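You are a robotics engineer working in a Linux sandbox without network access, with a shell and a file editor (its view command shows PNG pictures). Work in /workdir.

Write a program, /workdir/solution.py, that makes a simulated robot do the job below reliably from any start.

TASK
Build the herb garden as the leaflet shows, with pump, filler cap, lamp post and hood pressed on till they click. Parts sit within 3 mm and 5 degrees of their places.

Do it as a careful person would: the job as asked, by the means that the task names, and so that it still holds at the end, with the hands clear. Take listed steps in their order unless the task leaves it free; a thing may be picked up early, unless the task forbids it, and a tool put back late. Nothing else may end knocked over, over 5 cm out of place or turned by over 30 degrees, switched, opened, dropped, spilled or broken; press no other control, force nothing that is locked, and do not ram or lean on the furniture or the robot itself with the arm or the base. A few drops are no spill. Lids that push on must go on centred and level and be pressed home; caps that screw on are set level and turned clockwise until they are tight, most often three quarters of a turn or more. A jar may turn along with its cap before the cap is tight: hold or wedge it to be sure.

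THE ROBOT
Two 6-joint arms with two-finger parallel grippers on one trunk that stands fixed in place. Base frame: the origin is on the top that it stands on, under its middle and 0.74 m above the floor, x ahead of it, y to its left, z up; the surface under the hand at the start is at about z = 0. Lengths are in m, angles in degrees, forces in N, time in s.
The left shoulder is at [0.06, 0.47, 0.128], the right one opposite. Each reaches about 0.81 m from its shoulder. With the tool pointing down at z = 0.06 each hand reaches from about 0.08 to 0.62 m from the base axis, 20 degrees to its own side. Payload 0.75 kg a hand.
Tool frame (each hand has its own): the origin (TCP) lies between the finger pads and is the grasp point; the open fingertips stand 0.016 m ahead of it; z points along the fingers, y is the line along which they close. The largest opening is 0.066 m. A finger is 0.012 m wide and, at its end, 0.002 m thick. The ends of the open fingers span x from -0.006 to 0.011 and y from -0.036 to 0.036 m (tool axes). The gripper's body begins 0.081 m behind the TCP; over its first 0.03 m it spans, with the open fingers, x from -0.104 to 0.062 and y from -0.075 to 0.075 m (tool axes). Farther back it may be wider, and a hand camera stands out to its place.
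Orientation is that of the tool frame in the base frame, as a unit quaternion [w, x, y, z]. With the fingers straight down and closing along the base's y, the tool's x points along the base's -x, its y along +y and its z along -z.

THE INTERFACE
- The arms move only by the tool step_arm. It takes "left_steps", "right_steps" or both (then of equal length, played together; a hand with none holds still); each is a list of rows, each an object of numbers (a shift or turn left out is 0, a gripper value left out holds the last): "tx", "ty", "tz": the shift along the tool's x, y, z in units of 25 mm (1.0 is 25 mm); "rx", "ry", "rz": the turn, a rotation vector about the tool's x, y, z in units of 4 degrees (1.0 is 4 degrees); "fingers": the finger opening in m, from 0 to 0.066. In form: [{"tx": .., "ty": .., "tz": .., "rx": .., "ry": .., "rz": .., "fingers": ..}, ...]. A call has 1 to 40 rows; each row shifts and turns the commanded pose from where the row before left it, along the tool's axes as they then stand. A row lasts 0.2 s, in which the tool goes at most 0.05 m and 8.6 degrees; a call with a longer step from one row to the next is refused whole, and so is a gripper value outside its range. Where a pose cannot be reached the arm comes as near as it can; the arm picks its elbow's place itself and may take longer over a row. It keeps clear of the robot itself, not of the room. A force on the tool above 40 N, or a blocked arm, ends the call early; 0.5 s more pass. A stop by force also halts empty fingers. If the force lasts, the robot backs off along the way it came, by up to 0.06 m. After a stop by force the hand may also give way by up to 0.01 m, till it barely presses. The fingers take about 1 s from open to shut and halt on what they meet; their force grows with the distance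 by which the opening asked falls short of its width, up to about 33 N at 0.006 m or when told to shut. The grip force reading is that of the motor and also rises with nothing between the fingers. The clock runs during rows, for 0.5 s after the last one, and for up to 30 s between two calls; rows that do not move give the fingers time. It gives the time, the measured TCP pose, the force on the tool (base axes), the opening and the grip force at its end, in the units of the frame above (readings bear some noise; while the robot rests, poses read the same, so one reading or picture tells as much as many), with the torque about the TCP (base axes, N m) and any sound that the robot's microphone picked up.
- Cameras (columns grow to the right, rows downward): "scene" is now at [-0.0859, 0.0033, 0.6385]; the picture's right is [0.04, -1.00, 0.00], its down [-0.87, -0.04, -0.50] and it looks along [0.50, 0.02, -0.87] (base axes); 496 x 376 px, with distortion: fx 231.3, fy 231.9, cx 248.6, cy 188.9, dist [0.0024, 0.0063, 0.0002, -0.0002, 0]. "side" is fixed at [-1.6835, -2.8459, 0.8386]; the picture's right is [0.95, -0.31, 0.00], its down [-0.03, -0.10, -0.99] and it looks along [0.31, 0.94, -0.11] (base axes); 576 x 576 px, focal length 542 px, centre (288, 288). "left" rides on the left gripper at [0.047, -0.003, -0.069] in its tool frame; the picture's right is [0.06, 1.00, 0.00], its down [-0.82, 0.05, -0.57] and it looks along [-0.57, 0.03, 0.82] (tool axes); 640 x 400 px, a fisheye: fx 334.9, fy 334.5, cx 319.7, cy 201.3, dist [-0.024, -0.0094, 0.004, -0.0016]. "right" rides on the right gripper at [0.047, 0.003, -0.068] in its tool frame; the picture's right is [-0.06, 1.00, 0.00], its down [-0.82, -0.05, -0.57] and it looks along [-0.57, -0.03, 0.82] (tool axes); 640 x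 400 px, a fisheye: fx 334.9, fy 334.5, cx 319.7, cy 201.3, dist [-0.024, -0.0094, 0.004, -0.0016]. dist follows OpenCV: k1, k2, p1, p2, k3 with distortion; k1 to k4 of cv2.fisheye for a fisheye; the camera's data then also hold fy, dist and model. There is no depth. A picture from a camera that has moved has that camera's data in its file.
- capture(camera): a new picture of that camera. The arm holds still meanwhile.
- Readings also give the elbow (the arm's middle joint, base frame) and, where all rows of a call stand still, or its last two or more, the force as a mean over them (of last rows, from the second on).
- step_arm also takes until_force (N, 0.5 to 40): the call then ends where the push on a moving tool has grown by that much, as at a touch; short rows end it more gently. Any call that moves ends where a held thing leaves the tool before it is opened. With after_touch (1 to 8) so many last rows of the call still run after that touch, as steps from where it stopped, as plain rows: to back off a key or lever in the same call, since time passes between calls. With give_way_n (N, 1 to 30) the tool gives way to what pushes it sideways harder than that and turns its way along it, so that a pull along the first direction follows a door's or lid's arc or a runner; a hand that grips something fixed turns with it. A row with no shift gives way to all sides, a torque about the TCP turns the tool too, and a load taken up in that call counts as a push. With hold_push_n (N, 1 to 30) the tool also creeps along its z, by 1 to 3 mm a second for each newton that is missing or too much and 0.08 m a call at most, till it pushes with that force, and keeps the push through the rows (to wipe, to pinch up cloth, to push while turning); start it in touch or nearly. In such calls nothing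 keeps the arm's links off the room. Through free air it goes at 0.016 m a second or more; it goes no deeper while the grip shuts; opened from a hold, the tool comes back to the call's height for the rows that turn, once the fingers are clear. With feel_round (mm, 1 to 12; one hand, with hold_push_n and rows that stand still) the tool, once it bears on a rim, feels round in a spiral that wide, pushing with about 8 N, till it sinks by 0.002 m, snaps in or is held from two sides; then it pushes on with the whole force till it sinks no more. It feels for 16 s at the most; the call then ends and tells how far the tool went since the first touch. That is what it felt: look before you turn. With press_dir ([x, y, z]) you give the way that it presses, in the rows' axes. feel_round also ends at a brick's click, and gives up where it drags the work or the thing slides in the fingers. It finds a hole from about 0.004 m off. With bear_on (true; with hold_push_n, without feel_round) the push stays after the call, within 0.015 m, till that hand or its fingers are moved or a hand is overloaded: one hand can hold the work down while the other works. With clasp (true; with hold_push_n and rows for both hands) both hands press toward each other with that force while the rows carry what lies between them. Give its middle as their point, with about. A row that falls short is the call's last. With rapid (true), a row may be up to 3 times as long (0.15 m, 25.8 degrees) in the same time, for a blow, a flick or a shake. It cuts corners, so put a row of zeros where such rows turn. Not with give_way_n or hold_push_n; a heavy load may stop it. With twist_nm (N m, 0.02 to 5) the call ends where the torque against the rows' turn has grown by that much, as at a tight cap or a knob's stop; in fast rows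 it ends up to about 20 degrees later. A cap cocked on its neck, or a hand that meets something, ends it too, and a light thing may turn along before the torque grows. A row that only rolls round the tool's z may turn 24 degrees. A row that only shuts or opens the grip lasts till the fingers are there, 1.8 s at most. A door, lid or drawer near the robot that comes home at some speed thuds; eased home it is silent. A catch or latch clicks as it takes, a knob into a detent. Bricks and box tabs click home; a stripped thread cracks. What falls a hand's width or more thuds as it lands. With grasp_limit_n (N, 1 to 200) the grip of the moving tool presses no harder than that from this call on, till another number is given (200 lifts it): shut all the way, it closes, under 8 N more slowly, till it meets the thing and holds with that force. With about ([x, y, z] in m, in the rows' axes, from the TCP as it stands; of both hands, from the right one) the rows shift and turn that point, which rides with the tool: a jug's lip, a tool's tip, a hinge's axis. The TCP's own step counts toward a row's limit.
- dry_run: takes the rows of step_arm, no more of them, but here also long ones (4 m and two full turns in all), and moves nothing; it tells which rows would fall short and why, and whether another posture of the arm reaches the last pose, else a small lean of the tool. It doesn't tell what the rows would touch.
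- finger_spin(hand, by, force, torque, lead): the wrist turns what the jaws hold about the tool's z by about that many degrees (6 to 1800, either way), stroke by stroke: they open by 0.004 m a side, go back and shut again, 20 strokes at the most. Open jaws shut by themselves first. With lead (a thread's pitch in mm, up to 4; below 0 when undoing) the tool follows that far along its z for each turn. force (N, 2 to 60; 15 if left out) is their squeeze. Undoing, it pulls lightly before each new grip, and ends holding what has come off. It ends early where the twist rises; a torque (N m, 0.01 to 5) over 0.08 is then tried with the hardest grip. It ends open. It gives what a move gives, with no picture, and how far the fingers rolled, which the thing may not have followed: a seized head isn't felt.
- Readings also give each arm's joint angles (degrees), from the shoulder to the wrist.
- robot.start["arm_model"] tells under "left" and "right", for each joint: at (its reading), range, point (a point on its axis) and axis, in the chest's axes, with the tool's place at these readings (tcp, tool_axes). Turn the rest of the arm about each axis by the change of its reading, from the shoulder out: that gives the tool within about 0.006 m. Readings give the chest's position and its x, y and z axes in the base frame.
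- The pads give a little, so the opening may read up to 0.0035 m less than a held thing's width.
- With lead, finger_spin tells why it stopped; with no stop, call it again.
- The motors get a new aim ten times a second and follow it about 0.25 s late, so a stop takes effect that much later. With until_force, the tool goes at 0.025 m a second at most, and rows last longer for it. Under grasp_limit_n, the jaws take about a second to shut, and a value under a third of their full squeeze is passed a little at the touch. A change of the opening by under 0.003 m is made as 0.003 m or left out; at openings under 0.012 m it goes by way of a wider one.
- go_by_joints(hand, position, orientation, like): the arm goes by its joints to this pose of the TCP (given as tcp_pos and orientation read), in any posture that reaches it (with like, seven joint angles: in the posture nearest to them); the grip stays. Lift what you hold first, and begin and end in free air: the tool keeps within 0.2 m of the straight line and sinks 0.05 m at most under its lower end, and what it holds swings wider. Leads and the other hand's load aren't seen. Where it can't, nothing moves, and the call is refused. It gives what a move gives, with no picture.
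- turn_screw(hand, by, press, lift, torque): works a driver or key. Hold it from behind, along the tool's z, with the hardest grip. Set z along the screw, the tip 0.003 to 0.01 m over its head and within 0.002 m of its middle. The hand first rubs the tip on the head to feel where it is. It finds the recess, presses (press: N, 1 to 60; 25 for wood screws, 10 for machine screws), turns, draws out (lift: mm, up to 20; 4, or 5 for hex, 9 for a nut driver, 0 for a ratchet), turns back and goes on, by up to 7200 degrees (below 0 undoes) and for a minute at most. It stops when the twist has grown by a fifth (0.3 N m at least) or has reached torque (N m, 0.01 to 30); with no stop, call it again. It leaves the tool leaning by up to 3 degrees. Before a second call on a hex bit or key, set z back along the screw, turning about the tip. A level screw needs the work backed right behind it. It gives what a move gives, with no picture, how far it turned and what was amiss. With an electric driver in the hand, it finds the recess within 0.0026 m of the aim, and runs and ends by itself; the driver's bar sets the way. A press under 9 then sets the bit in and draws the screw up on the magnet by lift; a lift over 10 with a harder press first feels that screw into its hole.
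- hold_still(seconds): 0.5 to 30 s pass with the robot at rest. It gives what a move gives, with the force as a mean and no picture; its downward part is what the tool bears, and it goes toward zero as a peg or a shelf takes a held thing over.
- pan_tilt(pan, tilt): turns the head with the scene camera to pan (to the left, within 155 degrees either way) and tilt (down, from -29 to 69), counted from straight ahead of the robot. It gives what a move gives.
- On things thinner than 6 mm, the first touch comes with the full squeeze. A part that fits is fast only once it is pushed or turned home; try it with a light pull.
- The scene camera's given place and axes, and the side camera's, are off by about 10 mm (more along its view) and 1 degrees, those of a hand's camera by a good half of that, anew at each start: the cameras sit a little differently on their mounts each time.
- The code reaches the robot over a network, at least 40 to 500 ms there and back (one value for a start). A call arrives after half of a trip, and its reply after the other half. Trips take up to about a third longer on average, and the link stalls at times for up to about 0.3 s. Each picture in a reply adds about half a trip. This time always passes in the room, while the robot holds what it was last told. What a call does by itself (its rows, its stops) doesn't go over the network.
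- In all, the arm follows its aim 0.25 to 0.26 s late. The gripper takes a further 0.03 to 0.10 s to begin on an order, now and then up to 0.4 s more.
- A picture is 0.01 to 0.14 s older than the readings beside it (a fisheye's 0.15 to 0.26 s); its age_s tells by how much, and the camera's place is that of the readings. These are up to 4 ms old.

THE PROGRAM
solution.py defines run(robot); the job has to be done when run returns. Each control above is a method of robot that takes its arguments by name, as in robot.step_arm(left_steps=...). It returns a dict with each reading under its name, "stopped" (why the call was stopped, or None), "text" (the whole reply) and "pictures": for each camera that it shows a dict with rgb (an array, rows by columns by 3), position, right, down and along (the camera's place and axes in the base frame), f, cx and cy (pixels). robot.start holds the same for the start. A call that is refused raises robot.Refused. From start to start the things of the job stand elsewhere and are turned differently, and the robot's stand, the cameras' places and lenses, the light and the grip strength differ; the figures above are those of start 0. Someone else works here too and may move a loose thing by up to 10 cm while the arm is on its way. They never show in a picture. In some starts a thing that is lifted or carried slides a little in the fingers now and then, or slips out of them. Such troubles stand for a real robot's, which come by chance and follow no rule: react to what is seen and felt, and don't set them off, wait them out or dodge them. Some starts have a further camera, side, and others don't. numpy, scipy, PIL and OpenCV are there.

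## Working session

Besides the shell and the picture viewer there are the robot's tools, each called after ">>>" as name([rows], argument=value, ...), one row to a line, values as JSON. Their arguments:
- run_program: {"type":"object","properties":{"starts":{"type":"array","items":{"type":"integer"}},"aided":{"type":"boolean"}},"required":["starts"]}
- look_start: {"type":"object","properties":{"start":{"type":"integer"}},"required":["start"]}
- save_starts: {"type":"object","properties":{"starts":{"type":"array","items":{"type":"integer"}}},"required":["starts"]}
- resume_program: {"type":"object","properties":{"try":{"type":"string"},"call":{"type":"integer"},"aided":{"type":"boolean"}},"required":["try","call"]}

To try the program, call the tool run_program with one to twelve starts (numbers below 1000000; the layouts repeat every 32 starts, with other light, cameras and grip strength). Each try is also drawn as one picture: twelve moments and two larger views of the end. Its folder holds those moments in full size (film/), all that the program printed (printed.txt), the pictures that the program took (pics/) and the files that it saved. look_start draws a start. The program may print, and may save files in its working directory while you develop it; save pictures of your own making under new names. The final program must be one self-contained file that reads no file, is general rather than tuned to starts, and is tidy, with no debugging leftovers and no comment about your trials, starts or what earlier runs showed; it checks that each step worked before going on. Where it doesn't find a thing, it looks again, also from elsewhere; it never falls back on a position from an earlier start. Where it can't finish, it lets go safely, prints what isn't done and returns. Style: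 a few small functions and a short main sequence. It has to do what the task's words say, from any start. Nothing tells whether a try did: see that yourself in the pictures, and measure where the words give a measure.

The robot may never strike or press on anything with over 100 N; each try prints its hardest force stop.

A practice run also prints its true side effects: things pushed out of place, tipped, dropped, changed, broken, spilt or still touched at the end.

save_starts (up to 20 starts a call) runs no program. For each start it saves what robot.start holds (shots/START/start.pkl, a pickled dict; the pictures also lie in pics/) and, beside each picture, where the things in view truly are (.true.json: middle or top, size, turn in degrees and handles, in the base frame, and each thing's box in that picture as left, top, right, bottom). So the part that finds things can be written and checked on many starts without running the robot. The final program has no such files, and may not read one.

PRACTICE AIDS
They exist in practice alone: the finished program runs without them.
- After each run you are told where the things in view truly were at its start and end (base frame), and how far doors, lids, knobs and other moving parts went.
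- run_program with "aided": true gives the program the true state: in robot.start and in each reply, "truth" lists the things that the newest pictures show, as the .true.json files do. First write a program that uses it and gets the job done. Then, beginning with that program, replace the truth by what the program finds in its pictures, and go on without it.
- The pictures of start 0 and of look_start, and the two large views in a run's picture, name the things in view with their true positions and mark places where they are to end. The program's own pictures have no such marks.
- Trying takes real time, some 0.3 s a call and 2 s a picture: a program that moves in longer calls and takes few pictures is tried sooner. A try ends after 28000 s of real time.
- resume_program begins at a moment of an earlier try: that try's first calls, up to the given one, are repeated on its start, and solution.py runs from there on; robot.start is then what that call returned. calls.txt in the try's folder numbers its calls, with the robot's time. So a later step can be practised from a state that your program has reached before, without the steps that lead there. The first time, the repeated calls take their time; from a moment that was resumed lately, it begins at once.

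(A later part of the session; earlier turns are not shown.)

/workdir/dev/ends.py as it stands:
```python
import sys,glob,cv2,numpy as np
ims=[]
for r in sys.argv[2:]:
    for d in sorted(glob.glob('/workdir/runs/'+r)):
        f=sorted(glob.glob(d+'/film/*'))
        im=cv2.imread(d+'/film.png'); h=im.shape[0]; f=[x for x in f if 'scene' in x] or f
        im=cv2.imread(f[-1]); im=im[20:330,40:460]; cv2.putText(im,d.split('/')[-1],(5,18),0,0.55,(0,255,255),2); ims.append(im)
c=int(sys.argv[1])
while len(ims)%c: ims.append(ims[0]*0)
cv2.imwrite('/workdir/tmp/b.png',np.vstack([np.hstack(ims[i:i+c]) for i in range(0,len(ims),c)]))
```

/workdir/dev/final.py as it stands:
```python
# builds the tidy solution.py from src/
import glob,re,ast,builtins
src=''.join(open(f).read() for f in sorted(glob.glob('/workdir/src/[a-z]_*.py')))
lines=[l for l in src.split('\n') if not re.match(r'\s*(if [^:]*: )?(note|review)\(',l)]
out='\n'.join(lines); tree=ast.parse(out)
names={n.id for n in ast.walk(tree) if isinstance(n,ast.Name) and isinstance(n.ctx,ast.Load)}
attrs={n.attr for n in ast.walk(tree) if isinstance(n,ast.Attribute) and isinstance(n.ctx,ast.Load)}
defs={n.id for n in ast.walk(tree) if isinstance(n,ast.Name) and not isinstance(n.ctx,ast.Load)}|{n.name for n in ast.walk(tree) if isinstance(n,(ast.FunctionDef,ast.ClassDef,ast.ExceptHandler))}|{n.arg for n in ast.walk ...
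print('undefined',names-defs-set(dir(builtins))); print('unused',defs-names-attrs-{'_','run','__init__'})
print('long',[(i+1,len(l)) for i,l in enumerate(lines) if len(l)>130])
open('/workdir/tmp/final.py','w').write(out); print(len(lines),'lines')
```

View /workdir/runs/023_start101/film.png

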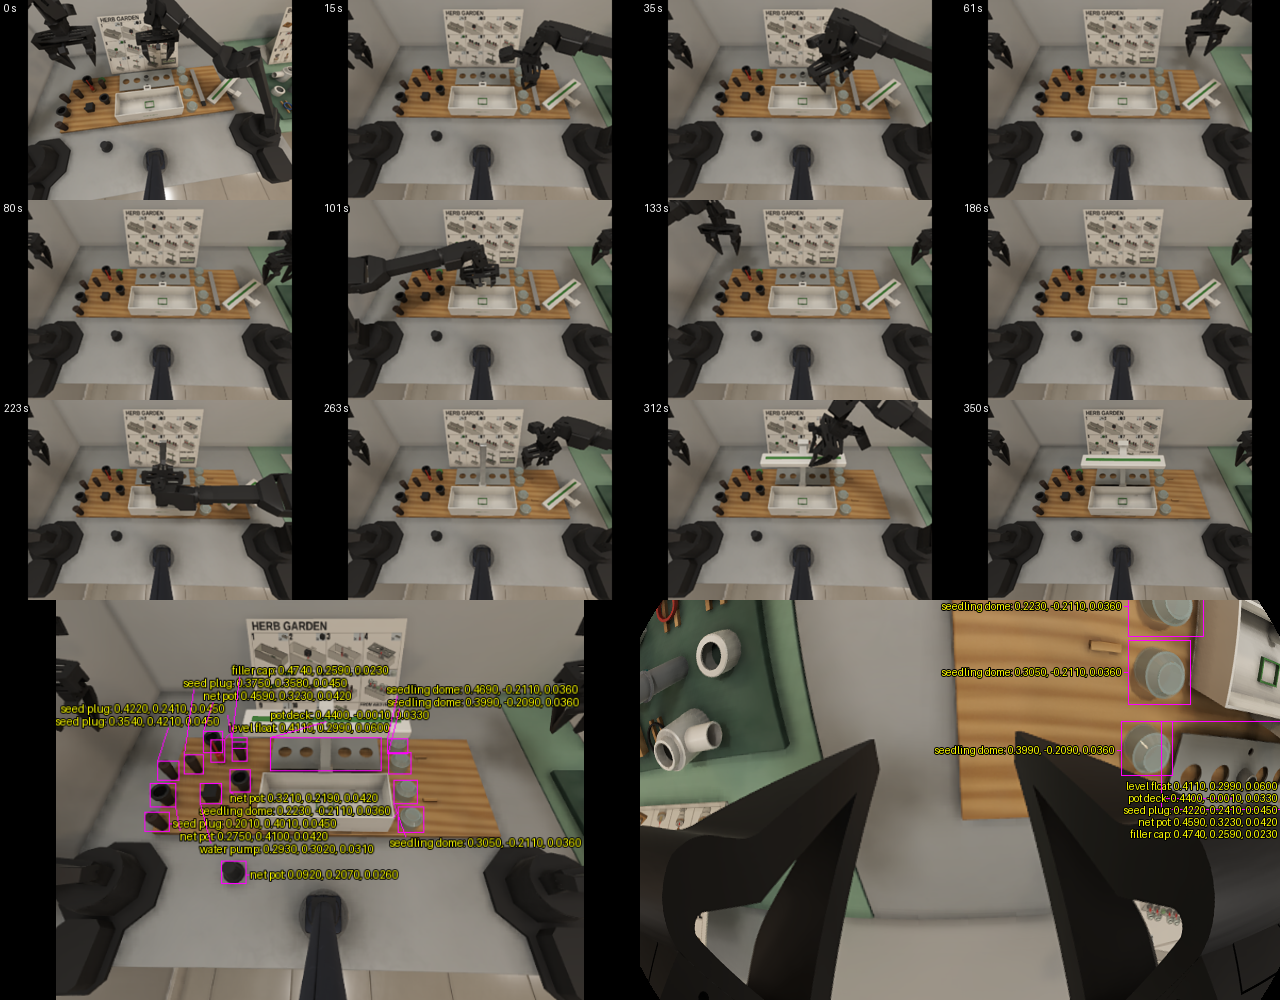

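```bash
cd /workdir && awk '/===== hood/{f=1} f' runs/023_start99/log.txt | cut -c1-150; ls runs/023_start101 runs/023_start101/film
```

```text
  96  231.4 ===== hood 0 drop 0.0 from [ 346.27 -371.51   28.65] tilt 0.17 right 2.14 leans 25.92 25.96
  97  233.1 route 0.01 3
 101  253.0 post top 0.71 72 [-0.47  0.41 -1.34 -0.   -0.   -0.56]
 104  260.3 see hood 0.8 273 [-0.33  0.03  1.13]
 107  265.1 lower 11.44 [ 0.16  0.   11.8 ] [ 0.8 -0.2  1.3] None
 108  266.8 lower 0.0 [0.41 0.41 0.67] [0.1 0.4 1.3] None
 109  268.5 gripped 49.5 50.0 [-0.08 -0.01 -0.31]
 112  279.2 load hood 0.81 198 [ 0.09  0.05  0.85 -0.12 -0.63 -0.  ]
 115  283.7 above [-0.06 -1.02 17.56]
 116  283.7 load hood 0.84 198 [-0.   -0.02  0.09 -0.02  0.14  0.06]
 119  287.5 above [-0.42 -0.38 17.48]
 120  289.2 lower 6.74 [0.   0.05 7.9 ] [2.9 3.8 1.9] None
 121  290.8 lower 0.0 [-0.01 -0.32  1.2 ] [2.5 3.7 0.2] None
 122  290.8 load hood 0.87 198 [ 0.05 -0.02  0.07 -0.03  0.06  0.04]
 122  290.8 entered 1.52
 123  292.6 lower 0.0 [-0.15 -0.62  5.01] [2.9 5.  2.2] None
 126  296.2 see hood 0.78 330 [-0.88  0.74 -0.74]
 126  296.2 off seat hood 1.18 3.25 7.0 False
 126  296.2 ===== hood 0 drop 0.0 from [290.14  -0.38 313.16] tilt 6.96 left 1.26 leans 27.77 26.04
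 129  308.3 post top 0.15 72 [ 0.56  4.2  -0.03 -0.    0.    0.19]
 132  312.7 see hood 0.89 252 [ 0.14 -0.88 -0.11]
 135  317.6 lower 10.56 [-0.71  0.33 10.59] [ 2.2 -4.5  2.7] None
 136  319.2 lower 0.0 [-0.35  0.22 -0.21] [ 1.5 -4.8  2.2] None
 137  320.9 gripped 49.5 50.0 [-0.73  0.05  0.12]
 140  325.3 load hood 0.95 182 [-0.14 -0.31 -0.22 -0.87  0.66 -0.58]
 142  328.5 above [ 0.2  -0.19 17.14]
 143  328.5 load hood 0.95 182 [ 0.01 -0.06 -0.11 -0.09 -0.02  0.01]
 148  334.8 above [-0.31 -0.13 16.46]
 149  336.4 lower 6.23 [ 0.97 -0.94  9.11] [ 2.1 -4.6  2.3] None
 150  338.1 lower 0.0 [-0.11 -0.9   3.33] [ 2.3 -3.8  1.4] None
 151  338.1 load hood 0.97 182 [-0.    0.02  0.    0.09 -0.02 -0.01]
 151  338.1 entered 4.19
 152  339.9 lower 0.0 [ 0.35 -0.64  1.47] [ 2.2 -4.1  1.8] None
 155  343.5 see hood 0.95 260 [-0.27 -0.4  -1.87]
 155  343.5 off seat hood 0.45 2.16 1.73 False
 158  352.8 see hood 0.83 163 [-0.16  2.92  2.31]
 161  358.6 lower 0.0 [0.19 0.19 0.8 ] [ 4.4 -4.8  3.7] None
 162  359.9 press 6.8 [0.31 0.45 0.15] [ 1.8 -2.3 11.8] None 0
 163  361.1 press 13.6 [ 0.78  0.71 -0.28] [ 0.7 -1.7 19.1] None 0
 164  362.3    >> step_arm {} heard: snap
 164  362.3 press 20.4 [ 0.55  0.95 -1.02] [-0.5 -2.1 20. ] None 1
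 168  368.0 see hood 0.81 165 [ 0.27  0.38 -0.88]
 168  368.0 off seat hood 2.94 3.59 2.42 True
 168  368.0 CHECKPOINT s1
 168  368.0 DONE
 169  373.1 cpu 54
runs/023_start101:
calls.txt
ck_s-1.pkl
ck_s0.pkl
ck_s1.pkl
film
film.png
log.txt
pics
printed.txt
solution.py
views.pkl

runs/023_start101/film:
00_0s.png
01_15s.png
02_35s.png
03_61s.png
04_80s.png
05_101s.png
06_133s.png
07_186s.png
08_223s.png
09_263s.png
10_312s.png
11_350s.png
```

```bash
cd /workdir && dev/mk && python dev/final.py
```

```text
2006 solution.py
undefined set()
unused {None}
long [(876, 134), (986, 131), (1170, 133), (1254, 131), (1277, 136), (1319, 131), (1533, 131), (1735, 133)]
1887 lines
```

>>> run_program(starts=[128,129,130,131,132,133,134,135,136,137,138,139], aided=true)

```text
start 128: the program ran to its end; ended at 1385 s after 727 calls; force stops 0; side effects: none; picture: runs/024_start128/film.png
truly, at the start (base frame, m): level float middle [0.411, 0.299, 0.06], turned -90.0 degrees; pot deck middle [0.44, -0.001, 0.033], turned -90.0 degrees; net pot middle [0.236, 0.219, 0.042], turned -90.0 degrees; seed plug middle [0.242, 0.466, 0.013], turned 163.0 degrees; seedling dome middle [0.223, -0.211, 0.036], turned -90.0 degrees; net pot middle [0.094, 0.289, 0.026], turned 91.0 degrees; seed plug middle [0.192, 0.462, 0.013], turned 164.0 degrees; seedling dome middle [0.305, -0.211, 0.036], turned -90.0 degrees; net pot middle [0.295, 0.412, 0.042], turned -103.0 degrees; seed plug middle [0.379, 0.405, 0.045], turned 23.0 degrees; seedling dome middle [0.387, -0.211, 0.036], turned -90.0 degrees; net pot middle [0.281, 0.334, 0.042], turned 30.0 degrees; seed plug middle [0.548, 0.386, 0.013], turned -91.0 degrees; seedling dome middle [0.469, -0.211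, 0.036], turned -90.0 degrees; water pump middle [0.478, 0.315, 0.031], turned -88.0 degrees; filler cap middle [0.405, 0.243, 0.023], turned 123.0 degrees
truly, at the end (base frame, m): level float middle [0.213, -0.002, 0.066], turned -62.0 degrees; pot deck middle [0.256, -0.002, 0.1], turned -90.0 degrees; net pot middle [0.257, -0.119, 0.081], turned -43.0 degrees; seed plug middle [0.255, 0.053, 0.088], turned -1.0 degrees; seedling dome middle [0.257, 0.117, 0.115], turned -106.0 degrees; net pot middle [0.257, 0.116, 0.081], turned -151.0 degrees; seed plug middle [0.257, 0.116, 0.088], turned 133.0 degrees; seedling dome middle [0.256, 0.055, 0.115], turned -156.0 degrees; net pot middle [0.256, 0.054, 0.081], turned -121.0 degrees; seed plug middle [0.257, -0.12, 0.088], turned 60.0 degrees; seedling dome middle [0.256, -0.059, 0.115], turned -52.0 degrees; net pot middle [0.256, -0.058, 0.081], turned -127.0 degrees; seed plug middle [0.255, -0.059, 0.088], turned 7.0 degrees; seedling dome middle [0.257, -0.12, 0.115], turned 70.0 degrees; filler cap middle [0.256, -0.002, 0.113], turned -113.0 degrees; lamp post middle [0.332, -0.001, 0.191], turned 89.0 degrees
Trying again: the fingers met something at the deck
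Trying again: out of reach

start 129: the program ran to its end; ended at 1123 s after 595 calls; force stops 0; side effects: none; picture: runs/024_start129/film.png
truly, at the start (base frame, m): level float middle [0.411, 0.299, 0.06], turned -90.0 degrees; pot deck middle [0.44, -0.001, 0.033], turned -90.0 degrees; net pot middle [0.235, 0.201, 0.042], turned -134.0 degrees; seed plug middle [0.358, 0.403, 0.045], turned 4.0 degrees; seedling dome middle [0.223, -0.211, 0.036], turned -90.0 degrees; net pot middle [0.212, 0.333, 0.042], turned -58.0 degrees; seed plug middle [0.44, 0.362, 0.045], turned -102.0 degrees; seedling dome middle [0.305, -0.211, 0.036], turned -90.0 degrees; net pot middle [0.321, 0.219, 0.042], turned -90.0 degrees; seed plug middle [0.504, 0.388, 0.045], turned 65.0 degrees; seedling dome middle [0.387, -0.211, 0.036], turned -90.0 degrees; net pot middle [0.195, 0.42, 0.042], turned -38.0 degrees; seed plug middle [0.466, 0.27, 0.045], turned 167.0 degrees; seedling dome middle [0.469, -0.211, 0.036], turned -90.0 degrees; water pump middle [0.495, 0.334, 0.031], turned -114.0 degrees; filler cap middle [0.252, 0.438, 0.018], turned 153.0 degrees
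truly, at the end (base frame, m): level float middle [0.213, 0.0, 0.066], turned -65.0 degrees; pot deck middle [0.257, 0.0, 0.1], turned -90.0 degrees; net pot middle [0.258, -0.117, 0.081], turned -124.0 degrees; seed plug middle [0.257, 0.056, 0.088], turned -112.0 degrees; seedling dome middle [0.256, 0.118, 0.115], turned -164.0 degrees; net pot middle [0.256, 0.056, 0.081], turned 33.0 degrees; seed plug middle [0.258, -0.056, 0.088], turned -71.0 degrees; seedling dome middle [0.256, 0.056, 0.115], turned -148.0 degrees; net pot middle [0.258, -0.056, 0.081], turned -38.0 degrees; seed plug middle [0.255, 0.118, 0.088], turned 46.0 degrees; seedling dome middle [0.258, -0.056, 0.115], turned -144.0 degrees; net pot middle [0.257, 0.118, 0.081], turned -166.0 degrees; seed plug middle [0.258, -0.118, 0.088], turned -177.0 degrees; seedling dome middle [0.258, -0.118, 0.115], turned -91.0 degrees; filler cap middle [0.257, 0.0, 0.113], turned 63.0 degrees; lamp post middle [0.332, 0.0, 0.191], turned 90.0 degrees
Trying again: the cap is not where it was

start 130: the program ran to its end; ended at 1177 s after 652 calls; force stops 0; side effects: none; picture: runs/024_start130/film.png
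truly, at the start (base frame, m): level float middle [0.411, 0.299, 0.06], turned -90.0 degrees; pot deck middle [0.44, -0.001, 0.033], turned -90.0 degrees; net pot middle [0.252, 0.229, 0.042], turned 5.0 degrees; seed plug middle [0.216, 0.409, 0.045], turned -136.0 degrees; seedling dome middle [0.191, -0.216, 0.036], turned 72.0 degrees; net pot middle [0.236, 0.299, 0.042], turned -90.0 degrees; seed plug middle [0.464, 0.326, 0.045], turned 149.0 degrees; seedling dome middle [0.305, -0.211, 0.036], turned -90.0 degrees; net pot middle [0.321, 0.219, 0.042], turned -90.0 degrees; seed plug middle [0.29, 0.382, 0.045], turned 57.0 degrees; seedling dome middle [0.387, -0.211, 0.036], turned -90.0 degrees; net pot middle [0.31, 0.295, 0.042], turned 85.0 degrees; seed plug middle [0.443, 0.409, 0.045], turned -93.0 degrees; seedling dome middle [0.469, -0.211, 0.036], turned -90.0 degrees; water pump middle [0.385, 0.222, 0.031], turned -172.0 degrees; filler cap middle [0.515, 0.268, 0.018], turned 139.0 degrees
truly, at the end (base frame, m): level float middle [0.213, -0.002, 0.066], turned -66.0 degrees; pot deck middle [0.257, -0.002, 0.1], turned -90.0 degrees; net pot middle [0.257, -0.058, 0.081], turned 27.0 degrees; seed plug middle [0.257, 0.055, 0.088], turned -90.0 degrees; seedling dome middle [0.257, 0.055, 0.115], turned -85.0 degrees; net pot middle [0.257, 0.055, 0.081], turned -102.0 degrees; seed plug middle [0.257, -0.119, 0.088], turned 156.0 degrees; seedling dome middle [0.257, 0.117, 0.115], turned -157.0 degrees; net pot middle [0.257, -0.12, 0.081], turned 5.0 degrees; seed plug middle [0.256, -0.058, 0.088], turned 118.0 degrees; seedling dome middle [0.257, -0.058, 0.115], turned -85.0 degrees; net pot middle [0.257, 0.117, 0.081],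 turned 52.0 degrees; seed plug middle [0.257, 0.116, 0.088], turned -93.0 degrees; seedling dome middle [0.256, -0.121, 0.115], turned -22.0 degrees; filler cap middle [0.257, -0.002, 0.113], turned 131.0 degrees; lamp post middle [0.332, -0.001, 0.191], turned 90.0 degrees

start 131: the program ran to its end; ended at 1274 s after 623 calls; force stops 0; side effects: none; picture: runs/024_start131/film.png
truly, at the start (base frame, m): level float middle [0.411, 0.299, 0.06], turned -90.0 degrees; pot deck middle [0.44, -0.001, 0.033], turned -90.0 degrees; net pot middle [0.318, 0.215, 0.042], turned 84.0 degrees; seed plug middle [0.248, 0.309, 0.045], turned 120.0 degrees; seedling dome middle [0.223, -0.211, 0.036], turned -90.0 degrees; net pot middle [0.276, 0.455, 0.019], turned 179.0 degrees; seed plug middle [0.362, 0.319, 0.045], turned 142.0 degrees; seedling dome middle [0.305, -0.211, 0.036], turned -90.0 degrees; net pot middle [0.479, 0.198, 0.042], turned 86.0 degrees; seed plug middle [0.193, 0.369, 0.045], turned 39.0 degrees; seedling dome middle [0.387, -0.211, 0.036], turned -90.0 degrees; net pot middle [0.5, 0.382, 0.042], turned 78.0 degrees; seed plug middle [0.441, 0.379, 0.045], turned -90.0 degrees; seedling dome middle [0.469, -0.211, 0.036], turned -90.0 degrees; water pump middle [0.423, 0.237, 0.031], turned 92.0 degrees; filler cap middle [0.367, 0.398, 0.023], turned 31.0 degrees
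truly, at the end (base frame, m): level float middle [0.212, -0.001, 0.066], turned -57.0 degrees; pot deck middle [0.256, 0.0, 0.1], turned -90.0 degrees; net pot middle [0.257, -0.118, 0.081], turned 137.0 degrees; seed plug middle [0.256, -0.118, 0.088], turned -167.0 degrees; seedling dome middle [0.256, 0.118, 0.115], turned -94.0 degrees; net pot middle [0.256, 0.118, 0.081], turned -78.0 degrees; seed plug middle [0.257, -0.056, 0.088], turned -167.0 degrees; seedling dome middle [0.256, 0.056, 0.115], turned -164.0 degrees; net pot middle [0.257, -0.056, 0.081], turned 31.0 degrees; seed plug middle [0.257, 0.055, 0.088], turned 106.0 degrees; seedling dome middle [0.257, -0.056, 0.115], turned 12.0 degrees; net pot middle [0.256, 0.056, 0.081], turned 15.0 degrees; seed plug middle [0.256, 0.118, 0.088], turned -83.0 degrees; seedling dome middle [0.256, -0.119, 0.115], turned -132.0 degrees; filler cap middle [0.256, 0.0, 0.113], turned 4.0 degrees; lamp post middle [0.332, -0.001, 0.191], turned 90.0 degrees
Trying again: the left arm was stopped on its way

start 132: the program ran to its end; ended at 1186 s after 626 calls; force stops 0; side effects: none; picture: runs/024_start132/film.png
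truly, at the start (base frame, m): level float middle [0.411, 0.299, 0.06], turned -90.0 degrees; pot deck middle [0.44, -0.001, 0.033], turned -90.0 degrees; net pot middle [0.197, 0.199, 0.042], turned 111.0 degrees; seed plug middle [0.22, 0.409, 0.045], turned 48.0 degrees; seedling dome middle [0.223, -0.211, 0.036], turned -90.0 degrees; net pot middle [0.236, 0.299, 0.042], turned -90.0 degrees; seed plug middle [0.393, 0.244, 0.045], turned -70.0 degrees; seedling dome middle [0.305, -0.211, 0.036], turned -90.0 degrees; net pot middle [0.321, 0.219, 0.042], turned -90.0 degrees; seed plug middle [0.379, 0.418, 0.045], turned 8.0 degrees; seedling dome middle [0.387, -0.211, 0.036], turned -90.0 degrees; net pot middle [0.321, 0.299, 0.042], turned -90.0 degrees; seed plug middle [0.496, 0.415, 0.045], turned -163.0 degrees; seedling dome middle [0.469, -0.211, 0.036], turned -90.0 degrees; water pump middle [0.445, 0.248, 0.031], turned -60.0 degrees; filler cap middle [0.461, 0.325, 0.023], turned -61.0 degrees
truly, at the end (base frame, m): pot deck middle [0.255, 0.0, 0.1], turned -90.0 degrees; net pot middle [0.256, -0.118, 0.081], turned 152.0 degrees; seed plug middle [0.255, -0.056, 0.088], turned 175.0 degrees; seedling dome middle [0.257, 0.118, 0.115], turned -82.0 degrees; net pot middle [0.255, 0.057, 0.081], turned -104.0 degrees; seed plug middle [0.256, -0.118, 0.088], turned -13.0 degrees; seedling dome middle [0.256, 0.057, 0.115], turned -112.0 degrees; net pot middle [0.255, -0.056, 0.081], turned -39.0 degrees; seed plug middle [0.256, 0.057, 0.088], turned -85.0 degrees; seedling dome middle [0.255, -0.056, 0.115], turned 5.0 degrees; net pot middle [0.256, 0.118, 0.081], turned -152.0 degrees; seed plug middle [0.257, 0.118, 0.088],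 turned 96.0 degrees; seedling dome middle [0.256, -0.118, 0.115], turned -1.0 degrees; water pump middle [0.271, -0.001, 0.045], turned -90.0 degrees; filler cap middle [0.255, 0.0, 0.113], turned -106.0 degrees; lamp post middle [0.332, -0.001, 0.191], turned 89.0 degrees
Trying again: the deck did not come along

start 133: the program ran to its end; ended at 1316 s after 611 calls; force stops 0; side effects: none; picture: runs/024_start133/film.png
truly, at the start (base frame, m): level float middle [0.411, 0.299, 0.06], turned -90.0 degrees; pot deck middle [0.44, -0.001, 0.033], turned -90.0 degrees; net pot middle [0.092, 0.207, 0.026], turned 137.0 degrees; seed plug middle [0.201, 0.401, 0.045], turned 155.0 degrees; seedling dome middle [0.223, -0.211, 0.036], turned -90.0 degrees; net pot middle [0.275, 0.41, 0.042], turned 127.0 degrees; seed plug middle [0.354, 0.421, 0.045], turned 132.0 degrees; seedling dome middle [0.305, -0.211, 0.036], turned -90.0 degrees; net pot middle [0.321, 0.219, 0.042], turned -90.0 degrees; seed plug middle [0.422, 0.241, 0.045], turned 22.0 degrees; seedling dome middle [0.399, -0.209, 0.036], turned 83.0 degrees; net pot middle [0.459, 0.323, 0.042], turned 88.0 degrees; seed plug middle [0.375, 0.358, 0.045], turned -123.0 degrees; seedling dome middle [0.469, -0.211, 0.036], turned -90.0 degrees; water pump middle [0.293, 0.302, 0.031], turned -177.0 degrees; filler cap middle [0.474, 0.259, 0.023], turned -90.0 degrees
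truly, at the end (base frame, m): level float middle [0.213, -0.002, 0.066], turned -63.0 degrees; pot deck middle [0.256, -0.001, 0.1], turned -90.0 degrees; net pot middle [0.257, 0.116, 0.081], turned 89.0 degrees; seed plug middle [0.256, 0.054, 0.088], turned -127.0 degrees; seedling dome middle [0.257, 0.116, 0.115], turned -96.0 degrees; net pot middle [0.256, 0.054, 0.081], turned 42.0 degrees; seed plug middle [0.257, 0.117, 0.088], turned 114.0 degrees; seedling dome middle [0.256, 0.054, 0.115], turned -152.0 degrees; net pot middle [0.256, -0.118, 0.081], turned -29.0 degrees; seed plug middle [0.256, -0.117, 0.088], turned 60.0 degrees; seedling dome middle [0.256, -0.058, 0.115], turned -150.0 degrees; net pot middle [0.256, -0.058, 0.081], turned 107.0 degrees; seed plug middle [0.256, -0.058, 0.088], turned -104.0 degrees; seedling dome middle [0.256, -0.119, 0.115], turned -56.0 degrees; water pump middle [0.271, -0.001, 0.045], turned -90.0 degrees; filler cap middle [0.256, -0.001, 0.113], turned -141.0 degrees
Trying again: the pot did not come along

start 134: the program ran to its end; ended at 1233 s after 627 calls; force stops 0; side effects: none; picture: runs/024_start134/film.png
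truly, at the start (base frame, m): level float middle [0.411, 0.299, 0.06], turned -90.0 degrees; pot deck middle [0.44, -0.001, 0.033], turned -90.0 degrees; net pot middle [0.236, 0.219, 0.042], turned -90.0 degrees; seed plug middle [0.19, 0.394, 0.045], turned -180.0 degrees; seedling dome middle [0.223, -0.211, 0.036], turned -90.0 degrees; net pot middle [0.303, 0.399, 0.042], turned -160.0 degrees; seed plug middle [0.146, 0.233, 0.013], turned -95.0 degrees; seedling dome middle [0.305, -0.211, 0.036], turned -90.0 degrees; net pot middle [0.318, 0.266, 0.042], turned 17.0 degrees; seed plug middle [0.363, 0.423, 0.045], turned -91.0 degrees; seedling dome middle [0.387, -0.211, 0.036], turned -90.0 degrees; net pot middle [0.604, 0.343, 0.026], turned -19.0 degrees; seed plug middle [0.379, 0.246, 0.045], turned -102.0 degrees; seedling dome middle [0.469, -0.211, 0.036], turned -90.0 degrees; water pump middle [0.467, 0.193, 0.031], turned 3.0 degrees; filler cap middle [0.436, 0.367, 0.023], turned -35.0 degrees
truly, at the end (base frame, m): level float middle [0.213, -0.001, 0.066], turned -54.0 degrees; pot deck middle [0.255, 0.0, 0.1], turned -90.0 degrees; net pot middle [0.255, -0.117, 0.081], turned -36.0 degrees; seed plug middle [0.255, -0.054, 0.088], turned -136.0 degrees; seedling dome middle [0.255, 0.119, 0.115], turned -125.0 degrees; net pot middle [0.254, 0.057, 0.081], turned 92.0 degrees; seed plug middle [0.254, 0.12, 0.088], turned -107.0 degrees; seedling dome middle [0.255, 0.057, 0.115], turned -111.0 degrees; net pot middle [0.256, -0.055, 0.081], turned -63.0 degrees; seed plug middle [0.255, 0.056, 0.088], turned 124.0 degrees; seedling dome middle [0.255, -0.055, 0.115], turned -44.0 degrees; net pot middle [0.255, 0.119, 0.081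], turned 12.0 degrees; seed plug middle [0.254, -0.116, 0.088], turned -35.0 degrees; seedling dome middle [0.255, -0.118, 0.115], turned -31.0 degrees; filler cap middle [0.255, 0.0, 0.113], turned 108.0 degrees; lamp post middle [0.332, 0.0, 0.191], turned 90.0 degrees
Trying again: out of reach

start 135: the program ran to its end; ended at 1432 s after 628 calls; force stops 0; side effects: none; picture: runs/024_start135/film.png
truly, at the start (base frame, m): level float middle [0.411, 0.349, 0.06], turned -90.0 degrees; pot deck middle [0.44, 0.049, 0.033], turned -90.0 degrees; net pot middle [0.159, 0.209, 0.019], turned 86.0 degrees; seed plug middle [0.272, 0.51, 0.013], turned 20.0 degrees; seedling dome middle [0.223, -0.161, 0.036], turned -90.0 degrees; net pot middle [0.466, 0.376, 0.042], turned 58.0 degrees; seed plug middle [0.191, 0.524, 0.013], turned 180.0 degrees; seedling dome middle [0.305, -0.161, 0.036], turned -90.0 degrees; net pot middle [0.256, 0.246, 0.042], turned 168.0 degrees; seed plug middle [0.33, 0.424, 0.045], turned -99.0 degrees; seedling dome middle [0.387, -0.161, 0.036], turned -90.0 degrees; net pot middle [0.272, 0.416, 0.042], turned 9.0 degrees; seed plug middle [0.381, 0.447, 0.045], turned 89.0 degrees; seedling dome middle [0.469, -0.161, 0.036], turned -90.0 degrees; water pump middle [0.348, 0.362, 0.031], turned 146.0 degrees; filler cap middle [0.406, 0.279, 0.023], turned 90.0 degrees
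truly, at the end (base frame, m): level float middle [0.213, 0.049, 0.066], turned -65.0 degrees; pot deck middle [0.256, 0.05, 0.1], turned -90.0 degrees; net pot middle [0.257, 0.167, 0.081], turned -104.0 degrees; seed plug middle [0.256, 0.105, 0.088], turned -149.0 degrees; seedling dome middle [0.257, 0.168, 0.115], turned -158.0 degrees; net pot middle [0.256, 0.105, 0.081], turned 3.0 degrees; seed plug middle [0.257, 0.166, 0.088], turned 59.0 degrees; seedling dome middle [0.256, 0.104, 0.115], turned -137.0 degrees; net pot middle [0.256, -0.069, 0.081], turned -172.0 degrees; seed plug middle [0.257, -0.07, 0.088], turned 133.0 degrees; seedling dome middle [0.256, -0.007, 0.115], turned -80.0 degrees; net pot middle [0.256, -0.007, 0.081], turned -145.0 degrees; seed plug middle [0.255, -0.007, 0.088], turned 35.0 degrees; seedling dome middle [0.255, -0.07, 0.115], turned -74.0 degrees; filler cap middle [0.256, 0.05, 0.113], turned -23.0 degrees; lamp post middle [0.332, 0.049, 0.191], turned 90.0 degrees

start 136: the program ran to its end; ended at 1717 s after 833 calls; force stops 0; side effects: none; picture: runs/024_start136/film.png
truly, at the start (base frame, m): level float middle [0.411, 0.299, 0.06], turned -90.0 degrees; pot deck middle [0.44, -0.001, 0.033], turned -90.0 degrees; net pot middle [0.236, 0.219, 0.042], turned -90.0 degrees; seed plug middle [0.36, 0.463, 0.013], turned -178.0 degrees; seedling dome middle [0.093, -0.182, 0.026], turned 73.0 degrees; net pot middle [0.312, 0.368, 0.042], turned -87.0 degrees; seed plug middle [0.15, 0.228, 0.013], turned 74.0 degrees; seedling dome middle [0.305, -0.211, 0.036], turned -90.0 degrees; net pot middle [0.375, 0.206, 0.042], turned 108.0 degrees; seed plug middle [0.389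, 0.336, 0.045], turned -6.0 degrees; seedling dome middle [0.387, -0.211, 0.036], turned -90.0 degrees; net pot middle [0.321, 0.299, 0.042], turned -90.0 degrees; seed plug middle [0.156, 0.349, 0.013], turned -56.0 degrees; seedling dome middle [0.469, -0.211, 0.036], turned -90.0 degrees; water pump middle [0.482, 0.201, 0.031], turned 63.0 degrees; filler cap middle [0.493, 0.281, 0.023], turned -7.0 degrees
truly, at the end (base frame, m): pot deck middle [0.256, -0.001, 0.1], turned -90.0 degrees; net pot middle [0.257, -0.12, 0.081], turned -44.0 degrees; seed plug middle [0.255, 0.055, 0.088], turned 89.0 degrees; seedling dome middle [0.257, -0.12, 0.115], turned 167.0 degrees; net pot middle [0.255, 0.117, 0.081], turned -164.0 degrees; seed plug middle [0.255, -0.057, 0.088], turned 98.0 degrees; seedling dome middle [0.255, 0.117, 0.115], turned 173.0 degrees; net pot middle [0.256, -0.058, 0.081], turned 160.0 degrees; seed plug middle [0.257, -0.12, 0.088], turned 56.0 degrees; seedling dome middle [0.256, 0.056, 0.115], turned -147.0 degrees; net pot middle [0.256, 0.055, 0.081], turned -42.0 degrees; seed plug middle [0.255, 0.117, 0.088], turned 114.0 degrees; seedling dome middle [0.256, -0.058, 0.115], turned -40.0 degrees; water pump middle [0.271, -0.001, 0.045], turned 91.0 degrees; filler cap middle [0.256, -0.001, 0.113], turned 139.0 degrees; lamp post middle [0.332, -0.001, 0.191], turned 90.0 degrees
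Trying again: the deck is not where it was
Trying again: the plug is not where it was
Trying again: the plug has shifted in the fingers

start 137: the program ran to its end; ended at 1102 s after 595 calls; force stops 0; side effects: none; picture: runs/024_start137/film.png
truly, at the start (base frame, m): level float middle [0.411, 0.299, 0.06], turned -90.0 degrees; pot deck middle [0.44, -0.001, 0.033], turned -90.0 degrees; net pot middle [0.199, 0.257, 0.042], turned 73.0 degrees; seed plug middle [0.19, 0.324, 0.045], turned 132.0 degrees; seedling dome middle [0.223, -0.211, 0.036], turned -90.0 degrees; net pot middle [0.273, 0.293, 0.042], turned 15.0 degrees; seed plug middle [0.484, 0.322, 0.045], turned 54.0 degrees; seedling dome middle [0.305, -0.211, 0.036], turned -90.0 degrees; net pot middle [0.391, 0.201, 0.042], turned 80.0 degrees; seed plug middle [0.336, 0.284, 0.045], turned 148.0 degrees; seedling dome middle [0.387, -0.211, 0.036], turned -90.0 degrees; net pot middle [0.299, 0.361, 0.042], turned -84.0 degrees; seed plug middle [0.483, 0.412, 0.045], turned -57.0 degrees; seedling dome middle [0.469, -0.211, 0.036], turned -90.0 degrees; water pump middle [0.381, 0.367, 0.031], turned 151.0 degrees; filler cap middle [0.474, 0.259, 0.023], turned -90.0 degrees
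truly, at the end (base frame, m): level float middle [0.212, -0.001, 0.066], turned -58.0 degrees; pot deck middle [0.255, -0.001, 0.1], turned -90.0 degrees; net pot middle [0.255, -0.056, 0.081], turned -60.0 degrees; seed plug middle [0.256, -0.056, 0.088], turned -150.0 degrees; seedling dome middle [0.254, 0.116, 0.115], turned -93.0 degrees; net pot middle [0.255, 0.055, 0.081], turned 99.0 degrees; seed plug middle [0.255, 0.056, 0.088], turned 13.0 degrees; seedling dome middle [0.256, 0.055, 0.115], turned -143.0 degrees; net pot middle [0.255, -0.119, 0.081], turned 141.0 degrees; seed plug middle [0.255, -0.119, 0.088], turned -150.0 degrees; seedling dome middle [0.255, -0.057, 0.115], turned 21.0 degrees; net pot middle [0.254, 0.116, 0.081], turned -111.0 degrees; seed plug middle [0.254, 0.116, 0.088], turned -57.0 degrees; seedling dome middle [0.255, -0.12, 0.115], turned -49.0 degrees; water pump middle [0.271, -0.001, 0.045], turned -90.0 degrees; filler cap middle [0.255, -0.001, 0.113], turned -108.0 degrees
Trying again: the left arm was stopped on its way

start 138: the program ran to its end; ended at 1284 s after 627 calls; force stops 0; side effects: none; picture: runs/024_start138/film.png
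truly, at the start (base frame, m): level float middle [0.411, 0.349, 0.06], turned -90.0 degrees; pot deck middle [0.44, 0.049, 0.033], turned -90.0 degrees; net pot middle [0.2, 0.276, 0.042], turned -89.0 degrees; seed plug middle [0.322, 0.51, 0.013], turned -8.0 degrees; seedling dome middle [0.194, -0.156, 0.036], turned 10.0 degrees; net pot middle [0.208, 0.392, 0.042], turned 113.0 degrees; seed plug middle [0.313, 0.408, 0.045], turned -133.0 degrees; seedling dome middle [0.305, -0.161, 0.036], turned -90.0 degrees; net pot middle [0.39, 0.266, 0.042], turned -126.0 degrees; seed plug middle [0.384, 0.407, 0.045], turned 44.0 degrees; seedling dome middle [0.244, -0.313, 0.036], turned 81.0 degrees; net pot middle [0.318, 0.34, 0.042], turned -2.0 degrees; seed plug middle [0.217, 0.46, 0.045], turned -91.0 degrees; seedling dome middle [0.469, -0.161, 0.036], turned -90.0 degrees; water pump middle [0.493, 0.243, 0.031], turned -179.0 degrees; filler cap middle [0.46, 0.345, 0.023], turned 0.0 degrees
truly, at the end (base frame, m): pot deck middle [0.256, 0.049, 0.1], turned -90.0 degrees; net pot middle [0.257, -0.068, 0.081], turned 66.0 degrees; seed plug middle [0.256, 0.167, 0.088], turned -180.0 degrees; seedling dome middle [0.255, 0.167, 0.115], turned -37.0 degrees; net pot middle [0.255, 0.167, 0.081], turned 117.0 degrees; seed plug middle [0.258, -0.068, 0.088], turned -165.0 degrees; seedling dome middle [0.255, 0.104, 0.115], turned -138.0 degrees; net pot middle [0.256, -0.006, 0.081], turned -62.0 degrees; seed plug middle [0.257, -0.006, 0.088], turned 89.0 degrees; seedling dome middle [0.258, -0.068, 0.115], turned 156.0 degrees; net pot middle [0.255, 0.104, 0.081], turned 35.0 degrees; seed plug middle [0.256, 0.105, 0.088], turned -175.0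 degrees; seedling dome middle [0.256, -0.006, 0.115], turned -92.0 degrees; filler cap middle [0.256, 0.049, 0.113], turned -125.0 degrees; lamp post middle [0.333, 0.05, 0.191], turned 90.0 degrees; lamp hood middle [0.288, 0.049, 0.31], turned -90.0 degrees
Trying again: the pump did not come along

start 139: the program ran to its end; ended at 1105 s after 587 calls; force stops 0; side effects: none; picture: runs/024_start139/film.png
truly, at the start (base frame, m): level float middle [0.411, 0.299, 0.06], turned -90.0 degrees; pot deck middle [0.44, -0.001, 0.033], turned -90.0 degrees; net pot middle [0.158, 0.251, 0.019], turned 109.0 degrees; seed plug middle [0.257, 0.425, 0.045], turned -4.0 degrees; seedling dome middle [0.223, -0.211, 0.036], turned -90.0 degrees; net pot middle [0.376, 0.374, 0.042], turned 34.0 degrees; seed plug middle [0.195, 0.306, 0.045], turned -66.0 degrees; seedling dome middle [0.305, -0.211, 0.036], turned -90.0 degrees; net pot middle [0.188, 0.371, 0.042], turned 51.0 degrees; seed plug middle [0.452, 0.462, 0.013], turned 164.0 degrees; seedling dome middle [0.387, -0.211, 0.036], turned -90.0 degrees; net pot middle [0.298, 0.362, 0.042], turned 47.0 degrees; seed plug middle [0.364, 0.243, 0.045], turned -98.0 degrees; seedling dome middle [0.469, -0.211, 0.036], turned -90.0 degrees; water pump middle [0.478, 0.318, 0.031], turned 94.0 degrees; filler cap middle [0.423, 0.208, 0.023], turned -140.0 degrees
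truly, at the end (base frame, m): level float middle [0.213, 0.0, 0.066], turned -74.0 degrees; pot deck middle [0.255, 0.0, 0.1], turned -90.0 degrees; net pot middle [0.256, 0.118, 0.081], turned 179.0 degrees; seed plug middle [0.256, 0.055, 0.088], turned -127.0 degrees; seedling dome middle [0.256, 0.118, 0.115], turned -159.0 degrees; net pot middle [0.255, 0.055, 0.081], turned 60.0 degrees; seed plug middle [0.254, -0.055, 0.088], turned 139.0 degrees; seedling dome middle [0.256, 0.056, 0.115], turned -152.0 degrees; net pot middle [0.255, -0.056, 0.081], turned -158.0 degrees; seed plug middle [0.255, 0.119, 0.088], turned -119.0 degrees; seedling dome middle [0.255, -0.056, 0.115], turned 91.0 degrees; net pot middle [0.255, -0.117, 0.081], turned 126.0 degrees; seed plug middle [0.255, -0.117, 0.088], turned -36.0 degrees; seedling dome middle [0.255, -0.117, 0.115], turned -30.0 degrees; filler cap middle [0.255, 0.0, 0.113], turned -136.0 degrees; lamp post middle [0.331, 0.0, 0.191], turned 91.0 degrees
```

```bash
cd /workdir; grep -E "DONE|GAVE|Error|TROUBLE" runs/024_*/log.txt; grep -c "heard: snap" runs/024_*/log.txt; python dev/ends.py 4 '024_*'
```

```text
runs/024_start128/log.txt: 188  388.0 TROUBLE the fingers met something at the deck
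runs/024_start128/log.txt: 525 1020.0 TROUBLE out of reach
runs/024_start128/log.txt: 726 1380.3 DONE
runs/024_start129/log.txt: 177  372.9 TROUBLE the cap is not where it was
runs/024_start129/log.txt: 594 1117.8 DONE
runs/024_start130/log.txt: 651 1171.4 DONE
runs/024_start131/log.txt:  95  251.4 TROUBLE the left arm was stopped on its way
runs/024_start131/log.txt: 622 1268.9 DONE
runs/024_start132/log.txt: 177  373.4 TROUBLE the deck did not come along
runs/024_start132/log.txt: 625 1181.2 DONE
runs/024_start133/log.txt: 228  508.0 TROUBLE the pot did not come along
runs/024_start133/log.txt: 610 1310.4 DONE
runs/024_start134/log.txt: 280  571.7 TROUBLE out of reach
runs/024_start134/log.txt: 626 1227.5 DONE
runs/024_start135/log.txt: 627 1425.5 DONE
runs/024_start136/log.txt: 152  328.2 TROUBLE the deck is not where it was
runs/024_start136/log.txt: 349  713.1 TROUBLE the plug is not where it was
runs/024_start136/log.txt: 482 1017.3 TROUBLE the plug has shifted in the fingers
runs/024_start136/log.txt: 832 1711.9 DONE
runs/024_start137/log.txt: 377  716.9 TROUBLE the left arm was stopped on its way
runs/024_start137/log.txt: 594 1096.9 DONE
runs/024_start138/log.txt:  99  244.7 TROUBLE the pump did not come along
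runs/024_start138/log.txt: 626 1278.1 DONE
runs/024_start139/log.txt: 586 1100.0 DONE
runs/024_start128/log.txt:4
runs/024_start129/log.txt:4
runs/024_start130/log.txt:4
runs/024_start131/log.txt:4
runs/024_start132/log.txt:4
runs/024_start133/log.txt:4
runs/024_start134/log.txt:4
runs/024_start135/log.txt:4
runs/024_start136/log.txt:4
runs/024_start137/log.txt:4
runs/024_start138/log.txt:4
runs/024_start139/log.txt:4
```

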